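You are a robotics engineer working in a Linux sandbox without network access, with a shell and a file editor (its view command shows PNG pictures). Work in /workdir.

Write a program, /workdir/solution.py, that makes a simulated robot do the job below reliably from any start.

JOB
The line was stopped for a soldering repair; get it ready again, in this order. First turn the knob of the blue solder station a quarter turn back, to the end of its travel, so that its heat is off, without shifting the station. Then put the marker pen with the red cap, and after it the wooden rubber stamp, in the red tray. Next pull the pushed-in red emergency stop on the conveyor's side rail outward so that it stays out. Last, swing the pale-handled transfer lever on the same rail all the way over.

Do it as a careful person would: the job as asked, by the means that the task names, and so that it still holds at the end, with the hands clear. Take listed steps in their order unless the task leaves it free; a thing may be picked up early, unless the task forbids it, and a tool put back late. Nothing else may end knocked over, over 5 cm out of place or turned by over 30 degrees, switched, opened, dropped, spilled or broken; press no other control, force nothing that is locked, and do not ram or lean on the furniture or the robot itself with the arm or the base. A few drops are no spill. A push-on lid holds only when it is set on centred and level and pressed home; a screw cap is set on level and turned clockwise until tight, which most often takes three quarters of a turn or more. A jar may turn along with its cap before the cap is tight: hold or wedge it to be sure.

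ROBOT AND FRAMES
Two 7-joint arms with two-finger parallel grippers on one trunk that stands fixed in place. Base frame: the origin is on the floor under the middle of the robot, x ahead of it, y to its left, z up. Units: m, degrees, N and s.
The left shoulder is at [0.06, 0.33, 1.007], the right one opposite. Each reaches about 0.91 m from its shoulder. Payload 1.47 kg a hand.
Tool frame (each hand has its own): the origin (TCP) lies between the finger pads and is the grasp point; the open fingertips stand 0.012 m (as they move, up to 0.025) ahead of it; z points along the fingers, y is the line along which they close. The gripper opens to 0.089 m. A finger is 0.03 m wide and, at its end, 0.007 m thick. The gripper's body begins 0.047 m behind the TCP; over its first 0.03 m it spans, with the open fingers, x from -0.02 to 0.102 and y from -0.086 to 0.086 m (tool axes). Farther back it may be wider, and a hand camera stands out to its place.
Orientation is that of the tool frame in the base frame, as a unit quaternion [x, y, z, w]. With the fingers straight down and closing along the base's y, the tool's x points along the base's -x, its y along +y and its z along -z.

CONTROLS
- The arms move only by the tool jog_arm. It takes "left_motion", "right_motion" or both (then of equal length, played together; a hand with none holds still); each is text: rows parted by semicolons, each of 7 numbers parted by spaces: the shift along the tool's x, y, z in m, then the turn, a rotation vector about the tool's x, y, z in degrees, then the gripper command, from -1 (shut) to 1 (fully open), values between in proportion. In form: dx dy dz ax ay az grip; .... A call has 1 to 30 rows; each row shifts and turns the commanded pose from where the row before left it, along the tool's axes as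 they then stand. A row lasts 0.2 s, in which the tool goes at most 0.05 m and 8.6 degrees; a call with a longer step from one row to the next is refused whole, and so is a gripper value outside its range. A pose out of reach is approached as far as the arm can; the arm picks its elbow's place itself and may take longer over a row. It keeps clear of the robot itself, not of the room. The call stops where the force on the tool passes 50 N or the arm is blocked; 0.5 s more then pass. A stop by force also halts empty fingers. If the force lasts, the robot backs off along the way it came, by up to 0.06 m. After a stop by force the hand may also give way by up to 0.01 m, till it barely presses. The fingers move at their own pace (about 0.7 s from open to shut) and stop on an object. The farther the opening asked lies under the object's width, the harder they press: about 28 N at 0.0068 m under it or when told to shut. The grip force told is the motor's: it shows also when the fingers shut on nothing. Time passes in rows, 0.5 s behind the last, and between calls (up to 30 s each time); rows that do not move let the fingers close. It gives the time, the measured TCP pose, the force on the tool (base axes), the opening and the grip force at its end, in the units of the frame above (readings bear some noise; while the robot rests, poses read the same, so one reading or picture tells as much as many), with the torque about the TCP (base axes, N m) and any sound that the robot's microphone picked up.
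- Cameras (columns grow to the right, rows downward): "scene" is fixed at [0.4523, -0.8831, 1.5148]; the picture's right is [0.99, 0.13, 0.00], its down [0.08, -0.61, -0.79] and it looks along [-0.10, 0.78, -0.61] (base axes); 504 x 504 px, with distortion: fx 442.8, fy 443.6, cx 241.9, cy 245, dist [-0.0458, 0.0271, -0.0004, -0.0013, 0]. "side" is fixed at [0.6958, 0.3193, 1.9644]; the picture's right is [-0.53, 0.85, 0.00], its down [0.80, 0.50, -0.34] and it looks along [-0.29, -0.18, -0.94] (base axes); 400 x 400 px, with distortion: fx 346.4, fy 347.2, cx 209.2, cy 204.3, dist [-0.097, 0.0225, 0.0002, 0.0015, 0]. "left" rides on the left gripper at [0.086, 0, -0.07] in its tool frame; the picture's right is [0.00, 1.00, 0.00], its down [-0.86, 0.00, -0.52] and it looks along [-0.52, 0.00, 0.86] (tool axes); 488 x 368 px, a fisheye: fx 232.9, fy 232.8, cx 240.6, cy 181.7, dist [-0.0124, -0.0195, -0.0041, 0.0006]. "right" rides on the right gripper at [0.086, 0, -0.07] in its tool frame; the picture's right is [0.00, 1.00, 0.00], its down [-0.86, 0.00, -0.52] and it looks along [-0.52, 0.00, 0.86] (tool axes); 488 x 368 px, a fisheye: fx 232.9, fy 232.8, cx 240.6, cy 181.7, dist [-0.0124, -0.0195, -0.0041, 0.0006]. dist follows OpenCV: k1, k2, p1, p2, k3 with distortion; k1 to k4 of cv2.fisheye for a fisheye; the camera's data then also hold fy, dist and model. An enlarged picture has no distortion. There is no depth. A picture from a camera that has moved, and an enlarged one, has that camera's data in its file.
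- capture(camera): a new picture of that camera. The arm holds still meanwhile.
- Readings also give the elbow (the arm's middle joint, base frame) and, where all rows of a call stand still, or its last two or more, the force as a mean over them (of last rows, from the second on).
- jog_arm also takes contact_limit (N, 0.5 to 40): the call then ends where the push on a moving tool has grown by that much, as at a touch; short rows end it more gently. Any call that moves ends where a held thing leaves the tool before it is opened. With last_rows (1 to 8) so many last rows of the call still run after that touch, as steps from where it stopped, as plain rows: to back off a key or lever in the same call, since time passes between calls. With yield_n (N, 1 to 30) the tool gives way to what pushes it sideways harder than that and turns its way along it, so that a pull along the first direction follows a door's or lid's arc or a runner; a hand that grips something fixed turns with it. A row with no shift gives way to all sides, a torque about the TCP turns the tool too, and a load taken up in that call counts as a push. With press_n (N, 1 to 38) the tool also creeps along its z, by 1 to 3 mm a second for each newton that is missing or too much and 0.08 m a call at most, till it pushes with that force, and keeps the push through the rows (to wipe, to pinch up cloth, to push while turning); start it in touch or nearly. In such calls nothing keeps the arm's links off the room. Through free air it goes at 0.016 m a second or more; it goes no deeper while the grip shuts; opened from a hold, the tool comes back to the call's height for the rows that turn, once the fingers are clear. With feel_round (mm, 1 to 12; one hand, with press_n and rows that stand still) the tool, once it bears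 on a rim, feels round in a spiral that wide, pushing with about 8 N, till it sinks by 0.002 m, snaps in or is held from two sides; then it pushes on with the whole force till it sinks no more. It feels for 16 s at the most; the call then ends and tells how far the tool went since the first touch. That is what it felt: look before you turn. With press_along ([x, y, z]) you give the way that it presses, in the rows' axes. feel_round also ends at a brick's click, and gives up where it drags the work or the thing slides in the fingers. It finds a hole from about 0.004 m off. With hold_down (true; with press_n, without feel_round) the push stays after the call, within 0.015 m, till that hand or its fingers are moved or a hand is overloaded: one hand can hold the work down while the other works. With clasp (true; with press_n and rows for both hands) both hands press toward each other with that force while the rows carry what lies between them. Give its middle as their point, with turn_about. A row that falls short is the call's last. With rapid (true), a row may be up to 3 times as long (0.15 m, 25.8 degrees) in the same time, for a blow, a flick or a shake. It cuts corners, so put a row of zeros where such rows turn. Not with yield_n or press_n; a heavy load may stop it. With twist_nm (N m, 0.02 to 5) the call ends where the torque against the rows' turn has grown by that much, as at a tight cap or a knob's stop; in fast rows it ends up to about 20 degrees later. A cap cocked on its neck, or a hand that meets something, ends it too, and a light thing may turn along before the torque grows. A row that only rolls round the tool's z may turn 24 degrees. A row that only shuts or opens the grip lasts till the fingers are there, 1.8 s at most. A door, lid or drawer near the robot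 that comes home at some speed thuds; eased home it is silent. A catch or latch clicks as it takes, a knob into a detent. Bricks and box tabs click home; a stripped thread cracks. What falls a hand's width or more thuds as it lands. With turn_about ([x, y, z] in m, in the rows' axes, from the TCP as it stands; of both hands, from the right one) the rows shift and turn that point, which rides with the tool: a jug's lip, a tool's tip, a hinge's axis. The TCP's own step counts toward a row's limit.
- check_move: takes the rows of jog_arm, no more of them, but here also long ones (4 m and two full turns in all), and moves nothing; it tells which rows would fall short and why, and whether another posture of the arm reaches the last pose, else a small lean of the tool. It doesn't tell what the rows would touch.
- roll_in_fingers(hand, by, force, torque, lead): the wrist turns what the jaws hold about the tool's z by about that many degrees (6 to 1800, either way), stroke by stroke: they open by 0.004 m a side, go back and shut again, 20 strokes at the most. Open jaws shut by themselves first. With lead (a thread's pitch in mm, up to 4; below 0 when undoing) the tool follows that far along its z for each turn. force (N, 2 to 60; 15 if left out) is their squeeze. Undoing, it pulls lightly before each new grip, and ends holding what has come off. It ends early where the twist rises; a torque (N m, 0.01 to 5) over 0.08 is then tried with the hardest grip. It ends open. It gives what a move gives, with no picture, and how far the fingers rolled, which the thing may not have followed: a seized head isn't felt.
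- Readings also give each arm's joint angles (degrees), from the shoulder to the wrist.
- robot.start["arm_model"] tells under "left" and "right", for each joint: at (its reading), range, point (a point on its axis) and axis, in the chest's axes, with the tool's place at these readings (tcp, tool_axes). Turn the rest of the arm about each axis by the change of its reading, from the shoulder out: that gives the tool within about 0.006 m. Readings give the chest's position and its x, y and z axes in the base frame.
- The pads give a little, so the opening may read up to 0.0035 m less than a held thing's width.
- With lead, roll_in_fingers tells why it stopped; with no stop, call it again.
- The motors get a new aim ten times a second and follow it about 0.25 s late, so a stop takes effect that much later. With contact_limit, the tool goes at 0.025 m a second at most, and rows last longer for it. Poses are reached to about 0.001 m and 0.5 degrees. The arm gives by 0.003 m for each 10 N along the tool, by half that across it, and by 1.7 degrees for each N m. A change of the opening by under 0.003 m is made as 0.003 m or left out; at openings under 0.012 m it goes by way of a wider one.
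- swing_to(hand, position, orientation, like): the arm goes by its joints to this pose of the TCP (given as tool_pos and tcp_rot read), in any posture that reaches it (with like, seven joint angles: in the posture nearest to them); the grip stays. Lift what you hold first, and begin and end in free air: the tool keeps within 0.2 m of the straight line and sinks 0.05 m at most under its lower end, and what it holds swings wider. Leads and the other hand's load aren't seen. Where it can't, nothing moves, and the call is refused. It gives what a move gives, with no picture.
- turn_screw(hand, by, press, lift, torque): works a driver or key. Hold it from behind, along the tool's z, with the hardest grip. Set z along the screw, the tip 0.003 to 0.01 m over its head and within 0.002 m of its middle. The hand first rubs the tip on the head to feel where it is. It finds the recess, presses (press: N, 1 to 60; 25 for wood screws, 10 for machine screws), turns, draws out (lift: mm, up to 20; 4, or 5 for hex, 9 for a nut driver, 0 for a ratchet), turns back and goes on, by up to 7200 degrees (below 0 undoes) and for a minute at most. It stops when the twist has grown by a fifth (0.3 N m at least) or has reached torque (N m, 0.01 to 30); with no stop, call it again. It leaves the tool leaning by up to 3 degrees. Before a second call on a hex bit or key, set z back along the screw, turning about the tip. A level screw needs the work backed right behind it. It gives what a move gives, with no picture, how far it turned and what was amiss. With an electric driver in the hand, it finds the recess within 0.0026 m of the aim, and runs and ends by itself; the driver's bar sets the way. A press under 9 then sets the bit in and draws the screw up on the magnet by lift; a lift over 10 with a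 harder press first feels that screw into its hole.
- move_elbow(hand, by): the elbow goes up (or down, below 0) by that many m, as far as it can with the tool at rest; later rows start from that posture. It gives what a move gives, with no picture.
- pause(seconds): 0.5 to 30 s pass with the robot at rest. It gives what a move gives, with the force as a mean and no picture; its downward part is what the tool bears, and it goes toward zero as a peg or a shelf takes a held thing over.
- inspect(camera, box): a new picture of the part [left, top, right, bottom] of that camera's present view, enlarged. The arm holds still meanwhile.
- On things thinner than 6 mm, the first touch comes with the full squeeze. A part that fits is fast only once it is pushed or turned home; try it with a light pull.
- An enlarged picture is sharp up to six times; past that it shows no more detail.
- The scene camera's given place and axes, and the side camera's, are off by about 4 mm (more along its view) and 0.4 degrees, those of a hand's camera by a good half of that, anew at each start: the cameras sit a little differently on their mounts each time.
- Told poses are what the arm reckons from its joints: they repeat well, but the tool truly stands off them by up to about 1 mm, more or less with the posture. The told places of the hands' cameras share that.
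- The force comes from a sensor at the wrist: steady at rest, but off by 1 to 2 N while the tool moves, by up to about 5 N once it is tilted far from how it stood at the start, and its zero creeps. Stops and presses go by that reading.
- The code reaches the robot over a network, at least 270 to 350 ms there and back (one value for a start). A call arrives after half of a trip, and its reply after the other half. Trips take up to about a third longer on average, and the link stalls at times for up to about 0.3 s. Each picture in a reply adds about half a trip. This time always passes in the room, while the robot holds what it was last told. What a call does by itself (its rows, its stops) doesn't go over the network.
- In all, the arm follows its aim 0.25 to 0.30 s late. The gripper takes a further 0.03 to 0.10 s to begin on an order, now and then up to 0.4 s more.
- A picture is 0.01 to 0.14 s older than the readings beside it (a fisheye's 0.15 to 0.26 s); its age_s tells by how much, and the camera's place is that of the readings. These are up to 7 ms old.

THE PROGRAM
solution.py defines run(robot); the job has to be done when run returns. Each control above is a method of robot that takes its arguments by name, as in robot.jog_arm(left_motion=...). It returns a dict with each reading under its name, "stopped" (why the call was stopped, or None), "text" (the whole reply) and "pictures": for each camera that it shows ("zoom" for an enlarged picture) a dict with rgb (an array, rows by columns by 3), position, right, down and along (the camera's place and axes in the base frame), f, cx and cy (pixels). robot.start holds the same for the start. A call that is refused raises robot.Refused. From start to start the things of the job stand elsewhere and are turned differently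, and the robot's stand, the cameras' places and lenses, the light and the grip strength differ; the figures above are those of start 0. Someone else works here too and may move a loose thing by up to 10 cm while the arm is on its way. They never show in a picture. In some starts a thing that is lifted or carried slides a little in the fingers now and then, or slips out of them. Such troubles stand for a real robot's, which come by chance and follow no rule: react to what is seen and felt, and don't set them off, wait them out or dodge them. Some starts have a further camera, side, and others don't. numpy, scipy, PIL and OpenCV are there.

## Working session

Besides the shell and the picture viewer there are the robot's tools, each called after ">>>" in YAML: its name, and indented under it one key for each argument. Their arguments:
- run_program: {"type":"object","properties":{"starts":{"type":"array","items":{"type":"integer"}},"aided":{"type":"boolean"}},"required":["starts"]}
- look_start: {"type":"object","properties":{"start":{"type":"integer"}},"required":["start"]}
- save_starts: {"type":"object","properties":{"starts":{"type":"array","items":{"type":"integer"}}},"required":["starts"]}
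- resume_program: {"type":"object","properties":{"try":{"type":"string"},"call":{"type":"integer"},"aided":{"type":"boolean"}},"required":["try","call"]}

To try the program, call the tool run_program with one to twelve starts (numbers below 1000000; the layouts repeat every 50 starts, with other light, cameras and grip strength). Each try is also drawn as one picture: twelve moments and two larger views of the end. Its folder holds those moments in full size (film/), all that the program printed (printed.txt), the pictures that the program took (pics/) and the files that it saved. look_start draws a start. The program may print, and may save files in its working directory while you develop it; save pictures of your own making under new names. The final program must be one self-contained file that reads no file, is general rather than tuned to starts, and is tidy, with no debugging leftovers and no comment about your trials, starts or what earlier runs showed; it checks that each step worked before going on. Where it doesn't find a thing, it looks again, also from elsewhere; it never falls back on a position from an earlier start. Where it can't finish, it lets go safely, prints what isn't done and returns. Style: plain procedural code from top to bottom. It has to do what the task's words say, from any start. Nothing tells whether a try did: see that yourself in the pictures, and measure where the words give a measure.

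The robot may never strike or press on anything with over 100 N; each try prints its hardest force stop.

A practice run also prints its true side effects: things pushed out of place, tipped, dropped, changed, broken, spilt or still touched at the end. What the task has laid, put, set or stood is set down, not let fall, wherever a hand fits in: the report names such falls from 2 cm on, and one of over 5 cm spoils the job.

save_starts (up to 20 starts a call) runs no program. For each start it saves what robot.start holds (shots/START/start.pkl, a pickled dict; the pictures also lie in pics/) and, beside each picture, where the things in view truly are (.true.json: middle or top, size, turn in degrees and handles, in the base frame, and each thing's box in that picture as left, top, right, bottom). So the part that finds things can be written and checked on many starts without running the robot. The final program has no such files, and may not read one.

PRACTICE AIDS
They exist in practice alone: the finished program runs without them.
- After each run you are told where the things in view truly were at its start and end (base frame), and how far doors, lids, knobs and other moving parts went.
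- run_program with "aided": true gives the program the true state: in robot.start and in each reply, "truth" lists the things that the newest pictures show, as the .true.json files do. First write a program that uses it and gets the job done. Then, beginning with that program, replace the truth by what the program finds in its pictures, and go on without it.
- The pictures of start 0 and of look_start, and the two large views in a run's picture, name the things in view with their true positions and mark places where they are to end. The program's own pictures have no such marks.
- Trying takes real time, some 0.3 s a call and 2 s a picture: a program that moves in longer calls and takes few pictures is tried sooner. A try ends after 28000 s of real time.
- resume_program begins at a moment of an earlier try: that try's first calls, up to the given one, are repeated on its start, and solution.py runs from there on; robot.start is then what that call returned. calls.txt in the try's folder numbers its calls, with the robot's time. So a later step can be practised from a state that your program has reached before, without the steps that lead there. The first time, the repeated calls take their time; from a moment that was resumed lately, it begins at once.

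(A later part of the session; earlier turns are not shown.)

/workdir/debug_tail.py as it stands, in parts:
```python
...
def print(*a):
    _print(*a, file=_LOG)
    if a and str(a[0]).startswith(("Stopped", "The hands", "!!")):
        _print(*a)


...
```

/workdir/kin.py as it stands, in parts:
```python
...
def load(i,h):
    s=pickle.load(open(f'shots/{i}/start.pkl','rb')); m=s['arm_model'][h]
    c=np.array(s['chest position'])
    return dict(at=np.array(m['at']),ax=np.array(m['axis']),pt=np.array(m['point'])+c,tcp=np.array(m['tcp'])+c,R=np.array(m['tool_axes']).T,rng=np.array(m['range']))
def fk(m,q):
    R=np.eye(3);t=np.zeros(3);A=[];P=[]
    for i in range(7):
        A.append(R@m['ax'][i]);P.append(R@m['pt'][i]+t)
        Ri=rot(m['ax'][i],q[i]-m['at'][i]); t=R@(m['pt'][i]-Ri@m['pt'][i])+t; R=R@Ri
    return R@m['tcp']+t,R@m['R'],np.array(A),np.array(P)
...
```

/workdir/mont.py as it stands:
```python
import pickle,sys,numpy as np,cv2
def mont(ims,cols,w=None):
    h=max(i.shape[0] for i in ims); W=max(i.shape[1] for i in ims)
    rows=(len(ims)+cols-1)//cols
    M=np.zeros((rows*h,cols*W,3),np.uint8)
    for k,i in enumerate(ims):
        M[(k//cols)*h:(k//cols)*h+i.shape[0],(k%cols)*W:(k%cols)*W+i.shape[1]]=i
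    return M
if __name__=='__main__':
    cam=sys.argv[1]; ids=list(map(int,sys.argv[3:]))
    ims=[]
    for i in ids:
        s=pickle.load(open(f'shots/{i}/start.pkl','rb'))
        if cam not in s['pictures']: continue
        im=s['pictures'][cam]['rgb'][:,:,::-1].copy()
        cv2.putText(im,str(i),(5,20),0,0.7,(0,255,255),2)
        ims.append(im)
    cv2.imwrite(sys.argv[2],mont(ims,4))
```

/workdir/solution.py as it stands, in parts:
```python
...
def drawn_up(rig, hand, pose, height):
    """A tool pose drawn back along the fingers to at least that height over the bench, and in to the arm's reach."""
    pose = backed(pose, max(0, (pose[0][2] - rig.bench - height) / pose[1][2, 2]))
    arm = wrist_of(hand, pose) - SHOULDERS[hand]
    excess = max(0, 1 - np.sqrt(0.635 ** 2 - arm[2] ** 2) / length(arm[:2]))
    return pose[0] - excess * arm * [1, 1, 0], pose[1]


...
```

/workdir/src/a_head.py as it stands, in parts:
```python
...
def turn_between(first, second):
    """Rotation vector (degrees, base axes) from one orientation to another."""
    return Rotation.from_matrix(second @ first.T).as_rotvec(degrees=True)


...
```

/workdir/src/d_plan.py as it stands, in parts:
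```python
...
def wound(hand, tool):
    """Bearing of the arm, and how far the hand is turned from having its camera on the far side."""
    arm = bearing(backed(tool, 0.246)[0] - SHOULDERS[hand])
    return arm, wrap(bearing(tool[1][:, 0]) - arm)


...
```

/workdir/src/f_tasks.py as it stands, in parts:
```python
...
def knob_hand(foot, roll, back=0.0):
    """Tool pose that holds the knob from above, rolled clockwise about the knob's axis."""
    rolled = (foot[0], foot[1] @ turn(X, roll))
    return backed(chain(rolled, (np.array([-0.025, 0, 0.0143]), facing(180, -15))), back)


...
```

```bash
cd /workdir && for s in 19 50; do echo == $s; sed -n '/Done: turn/,/Done: put the stamp/p' runs/010_start$s/log.txt | grep -v "solder station\|capture" | sed 's/<put_in_tray//; s/<put_[a-z]*_in_tray//; s/ J\[[^]]*\]//; s/jog_a //' | cut -c1-230; done
```

```text
== 19
Done: turn the heat off
 21 t 48.3 l r10 reach<withdraw<swing p[0.337, 0.5945, 1.0658] F[-0.2, -0.3, 0.2] w0.0884
 22 t 52.6 l swing r1 swing p[0.524, 0.2058, 1.0652] F[0.3, -0.2, 0.4] w0.0884 TRUTH tray=[[0.795, 0.211, 0.79], 31.0, 0]
       confirm tray [0.7993 0.215  0.7655] yaw 31.0 err [4.3 4. ] like 0.99
       confirm marker [0.5306 0.1281 0.7745] yaw 124.0 err [2.6 3.1] like 0.91
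       confirm stamp [ 0.4649 -0.0066  0.7655] yaw -45.5 err [-0.1 -0.6] like 0.79
       plan tilt 20 twist 23 at [0.7978 0.2034 0.7996] in tray [-0.0073 -0.0091  0.0341]
 24 t 57.0 l r12 travel<pick p[0.5016, 0.1708, 0.9172] F[-0.1, 0.0, -0.2] w0.0411
       confirm tray [0.7986 0.2118 0.7655] yaw 31.5 err [3.6 0.8] like 0.99
       spot marker [0.5289 0.1257 0.7745] yaw 123.5 err [0.9 0.7] like 0.94
       confirm stamp [ 0.4662 -0.0062  0.7655] yaw -43.9 err [ 1.2 -0.2] like 0.81
       plan tilt 20 twist 24 at [0.7971 0.2002 0.7996] in tray [-0.0073 -0.0091  0.0341]
 26 t 59.9 l r6 travel<pick p[0.5154, 0.1465, 0.8429] F[-0.3, 0.1, 0.1] w0.0411 TRUTH pen=[[0.564, 0.17, 0.773], 123.0, 51]
       confirm marker None like 0.00
 28 t 62.0 l r3 reach<withdraw<let_go p[0.5002, 0.1681, 0.9157] F[0.0, 0.1, 0.1] w0.0411 TRUTH pen=[[0.581, 0.195, 0.775], 104.0, 108]
       confirm tray [0.7982 0.2118 0.7655] yaw 31.4 err [3.2 0.8] like 0.98
       spot marker [0.5825 0.1961 0.7745] yaw 104.0 err [1.5 1.1] like 0.89
       confirm stamp [ 0.4662 -0.0062  0.7655] yaw -37.6 err [ 1.2 -0.2] like 0.81
       plan tilt 20 twist 24 at [0.7967 0.2002 0.7996] in tray [-0.0073 -0.0091  0.0341]
 30 t 65.2 l r7 travel<pick p[0.5695, 0.247, 0.9178] F[0.1, -0.2, 0.0] w0.0411
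       confirm tray [0.7986 0.2103 0.7655] yaw 31.4 err [ 3.6 -0.7] like 0.99
       spot marker [0.5827 0.1947 0.7745] yaw 104.0 err [ 1.7 -0.3] like 0.90
       confirm stamp [ 0.4662 -0.0064  0.7655] yaw -38.3 err [ 1.2 -0.4] like 0.74
       plan tilt 20 twist 24 at [0.7971 0.1987 0.7996] in tray [-0.0073 -0.0091  0.0341]
 32 t 68.1 l r6 travel<pick p[0.5768, 0.2181, 0.8424] F[0.3, -0.4, 0.3] w0.0411
       confirm marker [0.582  0.1958 0.7745] yaw 104.0 err [1.  0.8] like 0.87
 34 t 73.4 l r20 close_in<pick p[0.5803, 0.2031, 0.7923] F[0.0, 0.0, 0.5] w0.0411 STOPPED stopped in row 19 (left hand): the force on the tool changed by as much as was asked; the commanded pose now lies on the row's line, as far 
       settle NOT ARRIVED by [ 0.1833 -0.2036  4.667 ] [ 0.1 -0.1 -0. ]
 35 t 74.5 l r1 close_in<pick p[0.5802, 0.2034, 0.7957] F[0.0, 0.0, 0.1] w0.0411
 36 t 76.2 l r2 set_fingers<pick p[0.5802, 0.2033, 0.7955] F[0.1, 0.0, 0.0] w0.0167 TRUTH pen=[[0.582, 0.196, 0.775], 104.0, 110]
       plan tilt 20 twist 24 at [0.7973 0.1989 0.7998] in tray [-0.007  -0.0091  0.035 ]
 37 t 78.2 l r24 travel<deliver p[0.5806, 0.2035, 0.8909] F[-0.1, -0.1, -0.4] w0.0000 STOPPED stopped in row 6 (left hand): the held thing left the tool; the commanded pose is now the measured one TRUTH pen=[[0.584, 0.196, 0.775],
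       settle NOT ARRIVED by [-216.7056    4.6444   25.1   ] [ -0.    0.  -87.4]
 38 t 79.7 l r2 set_fingers<let_go p[0.5808, 0.2035, 0.8912] F[0.0, -0.1, -0.2] w0.0299
 39 t 80.8 l r1 reach<withdraw<let_go p[0.5781, 0.2118, 0.9142] F[-0.2, -0.1, 0.0] w0.0299
       confirm tray [0.799  0.2103 0.7648] yaw 31.4 err [ 4.  -0.7] like 0.99
       spot marker [0.5863 0.1951 0.7738] yaw 103.5 err [ 2.3 -0.9] like 0.90
       confirm stamp [ 0.4662 -0.0072  0.7648] yaw -37.3 err [ 1.2 -1.2] like 0.78
       plan tilt 20 twist 24 at [0.7975 0.1987 0.7989] in tray [-0.0073 -0.0091  0.0341]
 41 t 83.6 l r4 travel<pick p[0.5741, 0.2461, 0.9174] F[-0.1, -0.2, 0.1] w0.0408
       confirm tray [0.799  0.2099 0.7648] yaw 31.4 err [ 4.  -1.1] like 1.00
       spot marker [0.5865 0.1953 0.7738] yaw 104.0 err [ 2.5 -0.7] like 0.89
       confirm stamp [ 0.4654 -0.0077  0.7648] yaw -37.8 err [ 0.4 -1.7] like 0.75
       plan tilt 20 twist 24 at [0.7975 0.1983 0.7989] in tray [-0.0073 -0.0091  0.0341]
 43 t 86.5 l r6 travel<pick p[0.5805, 0.2187, 0.8415] F[0.3, -0.5, 0.3] w0.0408
       confirm marker [0.5856 0.1964 0.7738] yaw 103.8 err [1.6 0.4] like 0.90
 45 t 91.8 l r20 close_in<pick p[0.5844, 0.2043, 0.7921] F[-0.1, -0.1, 0.4] w0.0408 STOPPED stopped in row 19 (left hand): the force on the tool changed by as much as was asked; the commanded pose now lies on the row's line, as fa
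       settle NOT ARRIVED by [0.6584 0.4229 5.2034] [-0.1  0.2 -0.1]
 46 t 92.9 l r1 close_in<pick p[0.5834, 0.204, 0.7953] F[0.1, -0.1, -0.1] w0.0408
 47 t 94.6 l r2 set_fingers<pick p[0.5835, 0.2039, 0.7953] F[0.1, -0.2, -0.1] w0.0167 TRUTH pen=[[0.585, 0.196, 0.775], 103.0, 113]
       plan tilt 20 twist 24 at [0.7971 0.199  0.7996] in tray [-0.0073 -0.0084  0.0351]
 48 t100.4 l r24 travel<deliver p[0.7961, 0.1983, 0.8668] F[-0.2, -0.3, 0.0] w0.0167 TRUTH pen=[[0.805, 0.2, 0.847], -169.0, 113]
       look IN HAND off by (tool axes) [ 1.7 -0.6 -1.8] yaw -168 vs -169.0 tilt 113
       confirm tray [0.7965 0.2148 0.7645] yaw 31.1 err [1.5 3.8] like 0.89
 50 t105.0 l r15 lower<deliver p[0.794, 0.2036, 0.8089] F[0.1, 0.2, 0.2] w0.0167 TRUTH pen=[[0.803, 0.205, 0.789], -169.0, 113]
 51 t107.7 l r9 lower<deliver p[0.7939, 0.2035, 0.7987] F[0.0, -0.3, 2.0] w0.0167 TRUTH pen=[[0.803, 0.205, 0.779], -169.0, 113]
 52 t109.2 l r2 set_fingers<let_go p[0.7939, 0.2035, 0.7978] F[-0.1, -0.1, 0.3] w0.0296 TRUTH pen=[[0.803, 0.206, 0.779], -170.0, 108] tray=[[0.795, 0.212, 0.79], 31.0, 0]
 53 t111.1 l r5 reach<withdraw<let_go p[0.7507, 0.1951, 0.9157] F[0.0, -0.1, 0.6] w0.0296
       confirm tray [0.7967 0.2148 0.7645] yaw 31.6 err [1.7 2.8] like 0.96
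       spot marker [0.8021 0.2088 0.7775] yaw -169.5 err [-0.9  2.8] like 0.97
       confirm stamp None like -1.00
       spot stamp None
Done: put the marker in the tray
       plan tilt 20 twist -25 at [0.8082 0.2518 0.8322] in tray [0.0292 0.0255 0.0677]
 55 t116.5 l r17 travel<pick p[0.4469, 0.034, 0.9494] F[0.4, -0.3, 0.4] w0.0547
       confirm tray [0.8003 0.214  0.7645] yaw 31.6 err [5.3 2. ] like 0.97
       confirm marker [0.8094 0.2085 0.7775] yaw -167.2 err [6.4 2.5] like 0.78
       spot stamp [ 0.4663 -0.0069  0.7645] yaw -34.0 err [ 1.3 -0.9] like 0.95
       plan tilt 28 twist -26 at [0.8112 0.2514 0.8319] in tray [0.0289 0.0261 0.0674]
 57 t120.7 l r5 travel<pick p[0.4539, 0.0154, 0.871] F[0.2, -0.1, 0.2] w0.0547
       confirm stamp [ 0.4664 -0.0061  0.7645] yaw -33.0 err [ 1.4 -0.1] like 0.96
 59 t124.7 l r12 close_in<pick p[0.4646, -0.0056, 0.8272] F[0.2, -0.2, 0.1] w0.0547
 60 t126.5 l r2 set_fingers<pick p[0.4647, -0.0056, 0.8275] F[0.1, 0.0, 0.2] w0.0316 TRUTH stamp=[[0.466, -0.006, 0.804], 146.0, 0]
       plan tilt 28 twist -26 at [0.8112 0.2514 0.8319] in tray [0.0289 0.0261 0.0674]
 61 t128.2 l r24 travel<deliver p[0.4675, -0.003, 0.8979] F[0.0, -0.2, 0.4] w0.0000 STOPPED stopped in row 5 (left hand): the held thing left the tool; the commanded pose is now the measured one TRUTH stamp=[[0.465, -0.005, 0.803]
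       settle NOT ARRIVED by [-343.6622 -254.3854   -0.0337] [  0.2  -0.2 -34.3]
 62 t130.0 l r2 set_fingers<let_go p[0.4673, -0.0031, 0.8977] F[-0.2, -0.1, 0.1] w0.0445
 63 t131.1 l r1 reach<withdraw<let_go p[0.4628, 0.0049, 0.9135] F[0.1, -0.3, -0.1] w0.0439
       confirm tray [0.7976 0.2144 0.7645] yaw 31.4 err [2.6 2.4] like 0.96
       confirm marker [0.814  0.2095 0.7775] yaw -166.2 err [11.   3.5] like 0.76
       spot stamp [ 0.4664 -0.0059  0.7645] yaw -52.5 err [ 1.4 -0.9] like 0.95
       plan tilt 20 twist -25 at [0.8093 0.2514 0.8322] in tray [0.0292 0.0255 0.0677]
 65 t135.7 l r8 travel<pick p[0.46, 0.0399, 0.9505] F[0.3, -0.1, -0.1] w0.0551
       confirm tray [0.7995 0.2133 0.7645] yaw 31.5 err [4.5 1.3] like 0.97
       confirm marker [0.8181 0.2093 0.7775] yaw -167.6 err [15.1  3.3] like 0.77
       spot stamp [ 0.466  -0.0059  0.7645] yaw -51.5 err [ 1.  -0.9] like 0.95
       plan tilt 28 twist -26 at [0.8105 0.2506 0.8319] in tray [0.0289 0.0261 0.0674]
 67 t139.4 l r5 travel<pick p[0.4624, 0.0192, 0.8722] F[0.5, 0.1, 0.2] w0.0551
       confirm stamp [ 0.4656 -0.0057  0.7645] yaw -51.2 err [ 0.6 -0.7] like 0.96
 69 t143.5 l r12 close_in<pick p[0.4644, -0.003, 0.8284] F[0.1, 0.1, 0.0] w0.0551
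 70 t145.2 l r2 set_fingers<pick p[0.4649, -0.0039, 0.8285] F[-0.2, 0.2, 0.4] w0.0316 TRUTH stamp=[[0.466, -0.005, 0.803], 129.0, 0]
       plan tilt 28 twist -26 at [0.8105 0.2506 0.8319] in tray [0.0289 0.0261 0.0674]
 71 t149.4 l r24 travel<deliver p[0.6987, 0.1683, 0.8981] F[0.2, -0.1, 0.3] w0.0000 STOPPED stopped in row 16 (left hand): the held thing left the tool; the commanded pose is now the measured one TRUTH stamp=[[0.608, 0.188, 0.781]
       settle NOT ARRIVED by [-111.7935  -82.3189    0.1663] [  0.    0.2 -17.1]
 72 t151.5 l r2 set_fingers<let_go p[0.6989, 0.1685, 0.8982] F[-0.1, -0.2, 0.2] w0.0445
 73 t152.6 l r1 reach<withdraw<let_go p[0.692, 0.1744, 0.9141] F[0.1, -0.1, 0.2] w0.0439
       confirm tray [0.7982 0.2135 0.7645] yaw 30.5 err [3.2 1.5] like 0.96
       confirm marker [0.8071 0.2076 0.7775] yaw -169.1 err [4.1 1.6] like 0.92
       spot stamp None
 75 t155.5 l r7 reach<withdraw<swing p[0.6377, 0.2311, 1.0648] F[0.1, 0.1, 0.1] w0.0445
 76 t157.5 l swing r1 swing<find p[0.5236, 0.2059, 1.0636] F[0.1, 0.2, 0.5] w0.0439
       confirm tray [0.8005 0.2157 0.7645] yaw 31.0 err [5.5 3.7] like 0.97
       confirm marker [0.8102 0.2109 0.7775] yaw -168.6 err [7.2 4.9] like 0.88
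       spot stamp [0.639  0.1603 0.78  ] yaw -135.5 LYING err [ 31.  -27.7] like 0.98
       plan tilt 32 twist -127 at [0.7665 0.1583 0.8407] in tray [-0.0586 -0.0317  0.0762]
 78 t161.9 l r10 travel<pick p[0.5493, 0.2521, 0.9096] F[-0.2, -0.1, 0.3] w0.0551
       confirm tray [0.8005 0.2144 0.7645] yaw 30.0 err [5.5 2.4] like 0.96
       confirm marker [0.8086 0.2079 0.7775] yaw -169.6 err [5.6 1.9] like 0.87
       spot stamp [0.6361 0.1611 0.78  ] yaw -136.0 LYING err [ 28.1 -26.9] like 0.92
       plan tilt 32 twist -128 at [0.7652 0.1577 0.8407] in tray [-0.0589 -0.0315  0.0762]
 80 t165.3 l r6 travel<pick p[0.5735, 0.2257, 0.8391] F[-0.2, -0.2, 0.4] w0.0551
       confirm stamp [0.6355 0.1612 0.78  ] yaw -135.8 LYING err [ 27.5 -26.8] like 0.91
 82 t170.5 l r19 close_in<pick p[0.5892, 0.209, 0.7908] F[0.4, 0.1, 0.5] w0.0551 STOPPED stopped in row 18 (left hand): the force on the tool changed by as much as was asked; the commanded pose now lies on the row's line, as far a
       settle NOT ARRIVED by [ 0.3728 -0.1305  4.0056] [ 0.2  0.3 -0.3]
 83 t171.6 l r1 close_in<pick p[0.5891, 0.2092, 0.7941] F[0.3, 0.3, 0.2] w0.0551
 84 t173.3 l r2 set_fingers<pick p[0.5887, 0.2087, 0.794] F[-0.1, 0.0, 0.3] w0.0316 TRUTH stamp=[[0.609, 0.188, 0.781], -137.0, 90]
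       plan tilt 32 twist -128 at [0.7655 0.1577 0.8401] in tray [-0.0586 -0.0317  0.0756]
 85 t180.3 l r30 travel<deliver p[0.7476, 0.1644, 0.9179] F[0.0, -0.1, -0.5] w0.0316 TRUTH stamp=[[0.746, 0.158, 0.888], 125.0, 36]
 86 t182.8 l r7 travel<deliver p[0.7649, 0.1592, 0.9073] F[0.2, -0.2, -0.1] w0.0316 TRUTH stamp=[[0.763, 0.159, 0.876], 119.0, 30]
       look IN HAND off by (tool axes) [-0.4  0.8 -0.4] yaw 120 vs 119.0 tilt 30
       confirm tray [0.7946 0.2112 0.7645] yaw 30.2 err [-0.4 -0.8] like 0.75
 88 t187.4 l r15 lower<deliver p[0.7592, 0.1562, 0.8488] F[0.0, -0.3, 0.1] w0.0316 TRUTH stamp=[[0.758, 0.156, 0.818], 120.0, 30]
 89 t190.1 l r11 lower<deliver p[0.7595, 0.1562, 0.8408] F[-0.2, 0.1, 1.0] w0.0316 STOPPED stopped in row 9 (left hand): the force on the tool changed by as much as was asked; the commanded pose now lies on the row's line, as far 
       settle NOT ARRIVED by [-0.4656  1.882   6.6562] [-0.4 -0.3  0.5]
 90 t191.6 l r2 set_fingers<let_go p[0.7595, 0.1561, 0.8408] F[-0.2, -0.1, 0.4] w0.0439 TRUTH stamp=[[0.78, 0.167, 0.785], 118.0, 90]
 91 t193.3 l r4 reach<withdraw<let_go p[0.7183, 0.1325, 0.9139] F[0.0, 0.1, 0.5] w0.0439
       confirm tray [0.7939 0.211  0.7645] yaw 30.5 err [-1.1 -1. ] like 0.91
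       confirm marker [0.8016 0.2112 0.7775] yaw -177.5 err [-1.4  5.2] like 0.56
       spot stamp [0.7446 0.1468 0.784 ] yaw 120.0 LYING err [-35.4 -20.2] like 0.84
 93 t197.0 l r7 reach<withdraw<swing p[0.6368, 0.0833, 1.0644] F[0.0, -0.3, 0.3] w0.0439
 94 t200.1 l swing r1 swing p[0.5909, 0.4723, 1.064] F[0.3, 0.0, 0.2] w0.0439
Done: put the stamp in the tray
== 50
Done: turn the heat off
 21 t 47.5 l r10 reach<withdraw<swing p[0.3888, 0.6447, 1.0653] F[0.2, -0.1, -0.2] w0.0888
 22 t 51.4 l swing r1 swing p[0.5235, 0.2054, 1.0647] F[0.2, 0.1, 0.2] w0.0888 TRUTH tray=[[0.807, 0.266, 0.79], 82.0, 0]
       confirm tray [0.8095 0.2674 0.7652] yaw 81.7 err [2.5 1.4] like 0.99
       confirm marker [0.5346 0.296  0.7742] yaw 163.5 err [0.6 1. ] like 0.85
       confirm stamp [0.484  0.1316 0.7652] yaw 77.5 err [-0.   1.6] like 0.89
       plan tilt 28 twist -61 at [0.8008 0.2628 0.7998] in tray [-0.0057  0.008   0.0346]
 24 t 55.9 l r11 travel<pick p[0.4652, 0.3167, 0.9102] F[0.0, 0.3, 0.2] w0.0408
       confirm tray None like -1.00
       spot tray None
       spot marker [0.534  0.2951 0.7742] yaw 162.5 err [-0.   0.1] like 0.89
       confirm stamp [0.484  0.1304 0.7652] yaw 77.8 err [-0.   0.4] like 0.91
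       plan tilt 28 twist -61 at [0.8008 0.2628 0.7998] in tray [-0.0057  0.008   0.0346]
 26 t 59.1 l r6 travel<pick p[0.5005, 0.306, 0.8401] F[0.3, 0.3, -0.1] w0.0408
       confirm marker [0.5333 0.2953 0.7742] yaw 162.2 err [-0.7  0.3] like 0.93
 28 t 64.3 l r20 close_in<pick p[0.5226, 0.2992, 0.7933] F[0.5, 0.0, 0.2] w0.0408 STOPPED stopped in row 18 (left hand): the force on the tool changed by as much as was asked; the commanded pose now lies on the row's line, as far 
       settle NOT ARRIVED by [0.2897 0.4014 5.4862] [ 0.1 -0.   0.2]
 29 t 65.5 l r1 close_in<pick p[0.5223, 0.2992, 0.796] F[0.1, 0.0, -0.2] w0.0408
 30 t 67.3 l r2 set_fingers<pick p[0.5225, 0.2992, 0.7962] F[0.0, -0.1, -0.1] w0.0168 TRUTH pen=[[0.534, 0.297, 0.774], 163.0, 0]
       plan tilt 28 twist -61 at [0.8012 0.2629 0.8008] in tray [-0.0056  0.0075  0.0356]
 31 t 72.3 l r20 travel<deliver p[0.8008, 0.2611, 0.8669] F[0.0, 0.0, 0.5] w0.0168 TRUTH pen=[[0.808, 0.251, 0.845], 122.0, 0]
       look IN HAND off by (tool axes) [-0.  -1.8  0.4] yaw 122 vs 122.0 tilt 0
       confirm tray [0.8066 0.2657 0.7652] yaw 82.0 err [-0.4 -0.3] like 0.90
 33 t 76.9 l r15 lower<deliver p[0.7988, 0.2599, 0.8092] F[0.0, 0.0, -0.2] w0.0168 TRUTH pen=[[0.806, 0.25, 0.787], 122.0, 0]
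 34 t 79.7 l r9 lower<deliver p[0.7993, 0.2596, 0.8003] F[0.3, -0.5, 1.0] w0.0168 STOPPED stopped in row 9 (left hand): the force on the tool changed by as much as was asked; the commanded pose now lies on the row's line, as far a
       settle NOT ARRIVED by [ 0.8547 -1.6241  2.2256] [-0.1 -0.  -0.3]
 35 t 81.8 l r2 set_fingers<let_go p[0.7993, 0.2596, 0.8002] F[0.3, 0.0, 0.2] w0.0295
 36 t 83.8 l r5 reach<withdraw<let_go p[0.766, 0.3113, 0.9149] F[0.1, -0.1, 0.0] w0.0295
       confirm tray [0.8072 0.2646 0.7652] yaw 82.2 err [ 0.2 -1.4] like 0.97
       spot marker [0.8063 0.2498 0.7782] yaw 122.5 err [-0.7 -0.2] like 0.94
       confirm stamp [0.4894 0.1323 0.7652] yaw 72.2 err [5.4 2.3] like 0.74
Done: put the marker in the tray
       plan tilt 28 twist -8 at [0.8235 0.3128 0.8326] in tray [ 0.05   -0.0097  0.0674]
 38 t 89.0 l r16 travel<pick p[0.4758, 0.1939, 0.9432] F[0.2, -0.2, -0.2] w0.0548
       confirm tray [0.8087 0.2666 0.7652] yaw 81.9 err [1.7 0.6] like 0.97
       confirm marker [0.8093 0.2513 0.7782] yaw 122.4 err [2.3 1.3] like 0.58
       spot stamp [0.4837 0.1289 0.7652] yaw 79.5 err [-0.3 -1.1] like 0.72
       plan tilt 28 twist -8 at [0.8253 0.3148 0.8326] in tray [ 0.05   -0.0097  0.0674]
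 40 t 92.2 l r5 travel<pick p[0.4749, 0.1529, 0.8727] F[0.1, 0.0, 0.3] w0.0548
       confirm stamp [0.4841 0.1293 0.7652] yaw 79.1 err [ 0.1 -0.7] like 0.83
 42 t 96.3 l r12 close_in<pick p[0.4823, 0.1314, 0.8289] F[0.0, 0.0, -0.1] w0.0548
 43 t 98.1 l r2 set_fingers<pick p[0.4824, 0.1316, 0.8292] F[-0.1, 0.1, 0.5] w0.0316 TRUTH stamp=[[0.483, 0.13, 0.804], 78.0, 0]
       plan tilt 28 twist -8 at [0.8253 0.3148 0.8326] in tray [ 0.05   -0.0097  0.0674]
 44 t103.5 l r22 travel<deliver p[0.8246, 0.315, 0.898] F[0.0, 0.2, -0.4] w0.0316 TRUTH stamp=[[0.827, 0.315, 0.873], 141.0, 0]
       look IN HAND off by (tool axes) [-0.6 -0.1 -0.8] yaw 142 vs 141.0 tilt 0
       confirm tray [0.8061 0.264  0.7652] yaw 82.4 err [-0.9 -2. ] like 0.80
 46 t108.1 l r15 lower<deliver p[0.8221, 0.3126, 0.8408] F[0.4, 0.3, -0.3] w0.0316 TRUTH stamp=[[0.824, 0.312, 0.815], 141.0, 0]
 47 t110.7 l r11 lower<deliver p[0.8219, 0.3125, 0.8332] F[0.5, 0.5, 0.5] w0.0316 STOPPED stopped in row 9 (left hand): the force on the tool changed by as much as was asked; the commanded pose now lies on the row's line, as far a
       settle NOT ARRIVED by [-0.3796  0.2215  6.5732] [ 0.1  0.  -0.3]
 48 t112.2 l r2 set_fingers<let_go p[0.8209, 0.3125, 0.8333] F[0.5, 0.6, -0.2] w0.0439 TRUTH stamp=[[0.824, 0.312, 0.807], 141.0, 0]
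 49 t114.1 l r4 reach<withdraw<let_go p[0.7776, 0.3177, 0.9151] F[0.3, -0.1, -0.1] w0.0439
       confirm tray [0.807  0.2648 0.7652] yaw 82.1 err [ 0.  -1.2] like 0.90
       confirm marker [0.8062 0.2508 0.7782] yaw 122.0 err [-0.8  0.8] like 0.95
       spot stamp [0.8244 0.3127 0.7692] yaw 141.0 err [0.4 0.7] like 0.91
 51 t117.7 l r7 reach<withdraw<swing p[0.6989, 0.3291, 1.0647] F[0.6, 0.2, -0.5] w0.0439
 52 t120.0 l swing r1 swing p[0.592, 0.4713, 1.0646] F[0.5, 0.2, 0.1] w0.0439
Done: put the stamp in the tray
```

```bash
cd /workdir && cat > k6.py <<'E'
import re,glob,os,ast,sys,numpy as np,kin
m=kin.load(0,'left')
def swivel(q):
    p,R,A,P=kin.fk(m,np.array(q,float)); S,E,W=P[1],P[3],P[5]
    u=(W-S)/np.linalg.norm(W-S); up=np.array([0,0,1.])-u*u[2]; up/=np.linalg.norm(up); left=np.cross(up,u)
    e=E-S; return np.degrees(np.arctan2(e@left,e@up)),E
for d in sorted(glob.glob('runs/'+sys.argv[1]+'*')):
    f=d+'/log.txt' if os.path.exists(d+'/log.txt') else d+'/printed.txt'
    t=open(f).read(); k=re.search(r'knob=\[(\[.*?\])',t)[1]
    t=t.split('Done: turn')[0]
    out=[]
    for l in t.split('\n'):
        mm=re.match(r'\s*(\d+) t\s*[\d.]+ l .* J(\[.*?\])',l)
        if mm and 'set_fingers' not in l:
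            q=ast.literal_eval(mm[2]); s,E=swivel(q); out.append('%4.0f/%4d/%4d'%(s,q[0],q[6]))
    print(d[5:].ljust(12),k[1:-8].ljust(13),'|'.join(out))
E
python k6.py 008; python k6.py 009; python k6.py 010
```

```text
008_start1   0.48, 0.528    -45/  76/ 109| -25/  28/ 104| -44/  80/ 116| -43/  78/ 114| -39/  64/ 106| -28/  23/ 100| -38/  63/ 108| -27/  22/ 100| -25/  25/ 104
008_start2   0.43, 0.528    -45/  82/ 106|  -9/  29/ 108| -11/ -59/ 176| -13/ -71/ 176| -17/-112/ 171|  10/ -93/ 120| -16/-112/ 169|  12/ -97/ 122|   4/-102/ 118
008_start3   0.431, 0.578   -43/  70/ 100| -22/  15/  99| -32/  79/ 106| -30/  75/ 104| -21/  49/  95| -24/  11/  95| -20/  48/  96| -24/  11/  95| -21/  13/ 100
008_start5   0.38, 0.528    -44/  84/ 101|  -8/  64/ 104| -50/ 100/ 107| -48/  98/ 105| -41/  81/  90| -18/  33/  95| -34/  80/  91| -13/  29/  98| -14/  49/ 100
008_start7   0.381, 0.478   -94/  62/  89| -74/  46/  84| -97/ 104/ 114| -98/ 104/ 115| -96/  99/ 112| -71/  48/  85| -97/  99/ 112| -71/  49/  86| -71/  45/  84
008_start8   0.38, 0.478    -94/  61/  89| -75/  45/  84| -97/ 104/ 114| -98/ 104/ 114| -97/  99/ 111| -71/  48/  85| -97/  99/ 111| -72/  48/  85| -72/  44/  84
009_start10  0.43, 0.528    -46/  81/ 105|  -8/  32/ 109| -11/ -59/ 176| -14/ -72/ 176| -18/-112/ 169|  10/ -94/ 120| -17/-111/ 165|  11/ -95/ 121|   3/ -99/ 117
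009_start11  0.431, 0.528   -46/  82/ 106| -11/  30/ 106| -10/ -59/ 174| -13/ -75/ 176| -17/-117/ 170| -19/-160/  98| -24/-116/ 105| -21/-156/  97| -16/-152/ 103
009_start12  0.38, 0.478    -58/  88/ 103| -26/  66/  97| -69/ 110/ 117| -68/ 108/ 116| -66/  97/ 107| -35/  52/  90| -65/  97/ 106| -36/  53/  91| -37/  56/  93
009_start13  0.38, 0.528    -44/  85/ 101|  -7/  65/ 104| -49/ 100/ 106| -47/  98/ 104| -39/  81/  90| -16/  32/  96| -31/  80/  89| -13/  30/  97| -13/  50/ 100
009_start14  0.43, 0.578    -43/  70/ 100| -22/  16/  99| -33/  80/ 105| -31/  76/ 103| -20/  49/  96| -24/  11/  95| -19/  48/  95| -24/  11/  95| -21/  13/  99
009_start15  0.43, 0.478    -48/  94/ 112| -10/  70/ 110| -52/ 101/ 122| -51/ 100/ 121| -43/  85/ 112| -19/  43/ 101| -41/  85/ 113| -18/  42/ 102| -16/  59/ 106
009_start16  0.43, 0.528    -46/  81/ 105|  -9/  30/ 108| -10/ -58/ 175| -12/ -71/ 176| -17/-112/ 166|  11/ -95/ 120| -17/-112/ 164|  12/ -96/ 121|   4/-102/ 117
009_start17  0.43, 0.528    -45/  81/ 105| -11/  30/ 107| -44/  91/ 112| -41/  88/ 111| -32/  70/ 100| -23/  26/  97| -29/  69/ 102| -22/  26/  98| -16/  31/ 103
009_start18  0.431, 0.528   -45/  82/ 106| -11/  30/ 106| -10/ -59/ 175| -12/ -69/ 176| -16/-112/ 170|  11/ -93/ 120| -17/-112/ 164|  12/ -96/ 122|   4/-101/ 117
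009_start19  0.43, 0.478    -49/  95/ 113| -11/  73/ 110| -51/ 103/ 123| -50/ 100/ 121| -43/  86/ 111| -20/  43/ 101| -41/  85/ 112| -17/  41/ 102| -16/  60/ 106
009_start5   0.38, 0.528    -44/  84/ 100| -22/  28/  47| -36/  -6/  52| -16/  54/  16| -13/  53/  14|  10/  53/  24|  20/  91/  88|  10/  53/  25|  20/  91/  88|  19/  92/  87
009_start9   0.43, 0.528    -45/  82/ 106|  -8/  30/ 108| -11/ -59/ 176| -12/ -70/ 176| -16/-111/ 173|   8/ -87/ 118| -16/-112/ 174|   8/ -86/ 117|   3/ -89/ 116
010_start10  0.43, 0.528     14/  63/-147| -46/  83/ 108| -42/  83/ 106|   9/  57/ 122| -44/  91/ 112| -42/  88/ 110| -34/  71/  99| -24/  27/  97| -31/  70/ 101| -23/  26/  98| -17/  33/ 103
010_start11  0.431, 0.528   -46/  83/ 108| -43/  84/ 107|  10/  59/ 123| -44/  91/ 112| -42/  87/ 110| -34/  70/  99| -25/  26/  96| -31/  68/ 101| -23/  26/  97| -18/  31/ 102
010_start12  0.38, 0.478     10/  60/-148| -48/  94/ 110| -47/  96/ 108| -15/  81/ 103| -56/ 113/ 121| -54/ 111/ 120| -47/  96/ 107| -13/  61/ 100| -47/  96/ 107| -13/  61/ 100| -22/  67/  99
010_start19  0.43, 0.478    -50/  94/ 115| -49/  94/ 113| -10/  72/ 110| -53/ 103/ 122| -51/ 100/ 121| -44/  86/ 112| -19/  44/ 101| -41/  86/ 112| -17/  42/ 102| -15/  60/ 106
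010_start5   0.38, 0.528      6/  39/-154| -43/  84/ 103| -43/  85/ 101|  -7/  67/ 105| -47/ 100/ 108| -45/  98/ 106| -35/  80/  90| -13/  29/  97| -28/  80/  91| -11/  27/  99|  11/  24/ 119
010_start50  0.48, 0.528    -45/  80/ 113| -43/  79/ 111| -21/  25/ 106| -35/  81/ 122| -34/  78/ 121| -27/  58/ 116| -22/  18/ 102| -26/  57/ 118| -21/  17/ 103| -18/  19/ 107
010_start51  0.481, 0.528   -45/  80/ 113| -43/  79/ 111| -21/  25/ 106| -35/  81/ 122| -35/  78/ 122| -29/  59/ 116| -22/  18/ 102| -27/  58/ 117| -22/  17/ 102| -18/  19/ 107
010_start52  0.43, 0.528    -46/  83/ 109| -43/  83/ 107|  11/  59/ 124| -10/ -59/ 175| -12/ -70/ 176| -17/-111/ 168|  11/ -95/ 121| -16/-112/ 166|  11/ -94/ 120|   3/ -98/ 117
010_start53  0.43, 0.578    -42/  74/ 105| -39/  73/ 103| -19/  13/ 100|  -6/ -64/ 174|  -8/ -82/ 176| -14/-135/ 168| -20/-174/  97| -21/-131/  95| -27/-166/  94| -29/-162/  96
010_start54  0.38, 0.578    -40/  74/  98| -38/  74/  96|  10/  56/ 115| -39/  87/  95| -35/  84/  92| -26/  62/  75| -23/  15/  91| -11/  52/  80| -20/  13/  92| -16/  18/  97
010_start56  0.38, 0.478    -47/  94/ 110| -48/  96/ 109| -14/  81/ 104| -56/ 112/ 121| -54/ 111/ 120| -46/  96/ 108| -12/  62/ 101| -46/  96/ 107| -13/  63/ 100| -22/  67/  98
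010_start57  0.381, 0.478   -48/  94/ 110| -48/  96/ 109| -14/  80/ 103| -56/ 112/ 120| -55/ 111/ 119| -45/  96/ 106| -11/  61/ 101| -45/  96/ 106| -12/  61/ 100| -22/  67/  99
```

```bash
cd /workdir && cat > k7.py <<'E'
from dev import *
import kin
from scipy.optimize import least_squares
m=kin.load(0,'left')
def swivel(q):
    p,R,A,P=kin.fk(m,np.array(q,float)); S,E,W=P[1],P[3],P[5]
    u=(W-S)/np.linalg.norm(W-S); up=np.array([0,0,1.])-u*u[2]; up/=np.linalg.norm(up); left=np.cross(up,u)
    e=E-S; return np.degrees(np.arctan2(e@left,e@up))
def solve(pose,sw,q0):
    def f(q):
        p,R,A,P=kin.fk(m,q); return np.r_[(p-pose[0])*1000,turn_between(R,pose[1])*3,(swivel(q)-sw)]
    r=least_squares(f,q0); return r.x,r.cost
if __name__=='__main__':
  for x,y in product((.389,.439,.489),(.478,.528,.578)):
    foot=(np.array([x,y,0.793]),LEVEL)
    for sw in (0,):
        line='%.2f %.2f sw %3d '%(x,y,sw)
        for roll in (-26,-10,6,22):
            pose=knob_hand(foot,roll); arm,tw=wound('left',pose)
            q,c=solve(pose,sw,[-arm,-10,0,140,0,60,-tw])
            line+=' | %s%s'%(' '.join('%4.0f'%a for a in q),'!' if c>1 else '')
        print(line)
E
python k7.py
```

```text
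0.39 0.48 sw   0  |  -41   -1   -0  150   43   45 -253 |  -31   -9   -0  160   38   26 -244 |  -25  -13   -0  169    7    8 -213 |  -30  -12   -0  165  -78   11 -137
0.39 0.53 sw   0  |  -48    5    0  143   39   49 -255 |  -39   -4   -0  153   36   30 -249 |  -31   -8   -0  163   17    9 -229 |  -40   -7   -0  160  -84    6 -140
0.39 0.58 sw   0  |  -53   11    0  134   36   52 -256 |  -45    2    0  146   34   33 -253 |  -37   -3   -0  157   23   11 -241 |  -48   -1   -0  155  -87    3 -145
0.44 0.48 sw   0  |  -36    5    0  143   45   44 -249 |  -26   -2   -0  152   38   25 -239 |  -22   -4   -0  160    2    8 -205 |  -24   -4   -0  156  -74   13 -137
0.44 0.53 sw   0  |  -42   10    0  136   41   48 -250 |  -34    3    0  146   36   29 -244 |  -28   -1   -1  155   11    9 -220 |  -38    0    4  153  -77    9 -142
0.44 0.58 sw   0  |  -48   16    0  128   37   52 -251 |  -40    8    0  139   33   32 -247 |  -34    3    0  150   17   12 -231 |  -41    4    0  148  -76    6 -149
0.49 0.48 sw   0  |  -32   11    0  135   45   44 -245 |  -24    5    0  143   36   26 -234 |  -20    3    0  151   -2   10 -199 |  -20    4    0  148  -68   16 -139
0.49 0.53 sw   0  |  -38   16    0  128   42   48 -246 |  -30    9    0  138   34   29 -239 |  -26    6    0  147    6   11 -212 |  -28    7    0  145  -69   12 -145
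0.49 0.58 sw   0  |  -43   21    0  121   38   52 -247 |  -36   13    0  132   32   33 -242 |  -31   10    0  142   12   13 -223 |  -35   10    0  141  -67    9 -153
```

```bash
cd /workdir && cat > k8.py <<'E'
from k7 import *
rig=SimpleNamespace(bench=0.765)
for sw in (-60,-75,-90):
  for x,y in ((.389,.478),(.439,.528),(.489,.578),(.389,.578)):
    foot=(np.array([x,y,0.793]),LEVEL)
    line='%.2f %.2f sw %3d '%(x,y,sw)
    for pose in (drawn_up(rig,'left',knob_hand(foot,0,0.17),0.3),knob_hand(foot,22,0.05),knob_hand(foot,-23)):
        q,c=solve(pose,sw,[70,60,-110,140,60,70,100]); E=kin.fk(m,q)[3][3]
        line+=' | %s%s E%s'%(' '.join('%4.0f'%a for a in q),'!' if c>1 else '',E.round(2))
    print(line)
q=np.array([60,50,-88,145,80,58,95.]); print(swivel(q),kin.fk(m,q)[0])
foot=(np.array([.439,.528,0.793]),LEVEL); p=drawn_up(rig,'left',knob_hand(foot,0,0.17),0.3)
q2=kin.ik(m,*p,q)[0]; print(q2,swivel(q2))
E
python k8.py; grep -h "l swing r1 swing<study" runs/008_start7/printed.txt | cut -c1-200; grep KNOB_POSTURE runs/008_start7/solution.py
```

```text
0.39 0.48 sw -60  |   84   64 -151  141   41   95  104 E[0.11 0.09 1.18] |  111   62 -105  169   72   39  119 E[0.02 0.08 1.16] |   49   59  -96  147   81   91   86 E[0.26 0.18 1.16]
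0.44 0.53 sw -60  |   70   57 -139  132   48   93  101 E[0.17 0.13 1.2 ] |   87   60  -97  156   79   40  105 E[0.12 0.08 1.16] |   36   59  -88  133   82   92   88 E[0.3  0.23 1.16]
0.49 0.58 sw -60  |   56   52 -126  121   54   92  100 E[0.21 0.18 1.21] |   68   59  -90  144   82   41   99 E[0.2  0.11 1.16] |   23   61  -81  118   82   92   92 E[0.32 0.28 1.14]
0.39 0.58 sw -60  |   56   56 -138  131   49   97   88 E[0.21 0.17 1.2 ] |   80   61 -101  160   85   43   89 E[0.15 0.09 1.16] |   25   59  -88  132   77   94   80 E[0.31 0.27 1.16]
0.39 0.48 sw -75  |   71   70 -148  140   47  104   96 E[0.17 0.09 1.15] |  107   77 -101  168   80   53  115 E[0.02 0.04 1.09] |   47   74  -97  147   87  105   84 E[0.29 0.16 1.09]
0.44 0.53 sw -75  |   59   66 -137  131   55  103   94 E[0.22 0.13 1.16] |   85   75  -97  156   86   54  103 E[0.14 0.05 1.09] |   35   73  -93  133   89  105   87 E[0.32 0.21 1.09]
0.49 0.58 sw -75  |   46   62 -127  120   62  102   95 E[0.26 0.18 1.17] |   68   74  -93  143   89   55   98 E[0.21 0.09 1.09] |   24   74  -89  118   91  105   91 E[0.34 0.26 1.09]
0.39 0.58 sw -75  |   44   65 -137  129   55  107   81 E[0.26 0.18 1.17] |   77   75  -99  160   91   57   89 E[0.17 0.07 1.09] |   25   73  -93  131   85  107   78 E[0.34 0.26 1.09]
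0.39 0.48 sw -90  |   59   78 -147  138   52  114   89 E[0.23 0.11 1.11] |  105   91  -99  168   86   67  113 E[0.04 0.03 1.01] |   45   89  -99  147   93  119   84 E[0.3  0.16 1.02]
0.44 0.53 sw -90  |   48   75 -138  129   61  114   89 E[0.27 0.15 1.12] |   83   90  -97  156   92   68  103 E[0.15 0.04 1.02] |   34   88  -97  133   96  118   88 E[0.33 0.21 1.03]
0.49 0.58 sw -90  |   37   72 -130  119   69  113   91 E[0.3  0.2  1.13] |   67   89  -96  143   95   68   98 E[0.22 0.08 1.02] |   24   87  -96  118  100  117   92 E[0.35 0.26 1.03]
0.39 0.58 sw -90  |   33   74 -137  128   61  118   75 E[0.31 0.21 1.12] |   75   90  -99  161   96   71   89 E[0.19 0.06 1.01] |   23   87  -97  131   92  120   77 E[0.35 0.26 1.03]
-50.23040558452203 [0.4136 0.5061 0.792 ]
[  78.2015   51.5856 -141.3246  132.7849   43.7849   87.5199  105.3989] -50.79852840978778
  2 t 11.7 l swing r1 swing<study_knob<switch_heat_off p[0.3237, 0.479, 0.9712] F[0.3, -0.1, -0.1] w0.0887 J[62, 88, -134, 150, 65, 109, 89] TRUTH tray=[[0.617, 0.113, 0.769], -62.0] station=[[0.462, 
KNOB_POSTURE = [60, 50, -88, 145, 80, 58, 95]
        swing(rig, "left", knob_hand(foot, 0, 0.17), KNOB_POSTURE)
```

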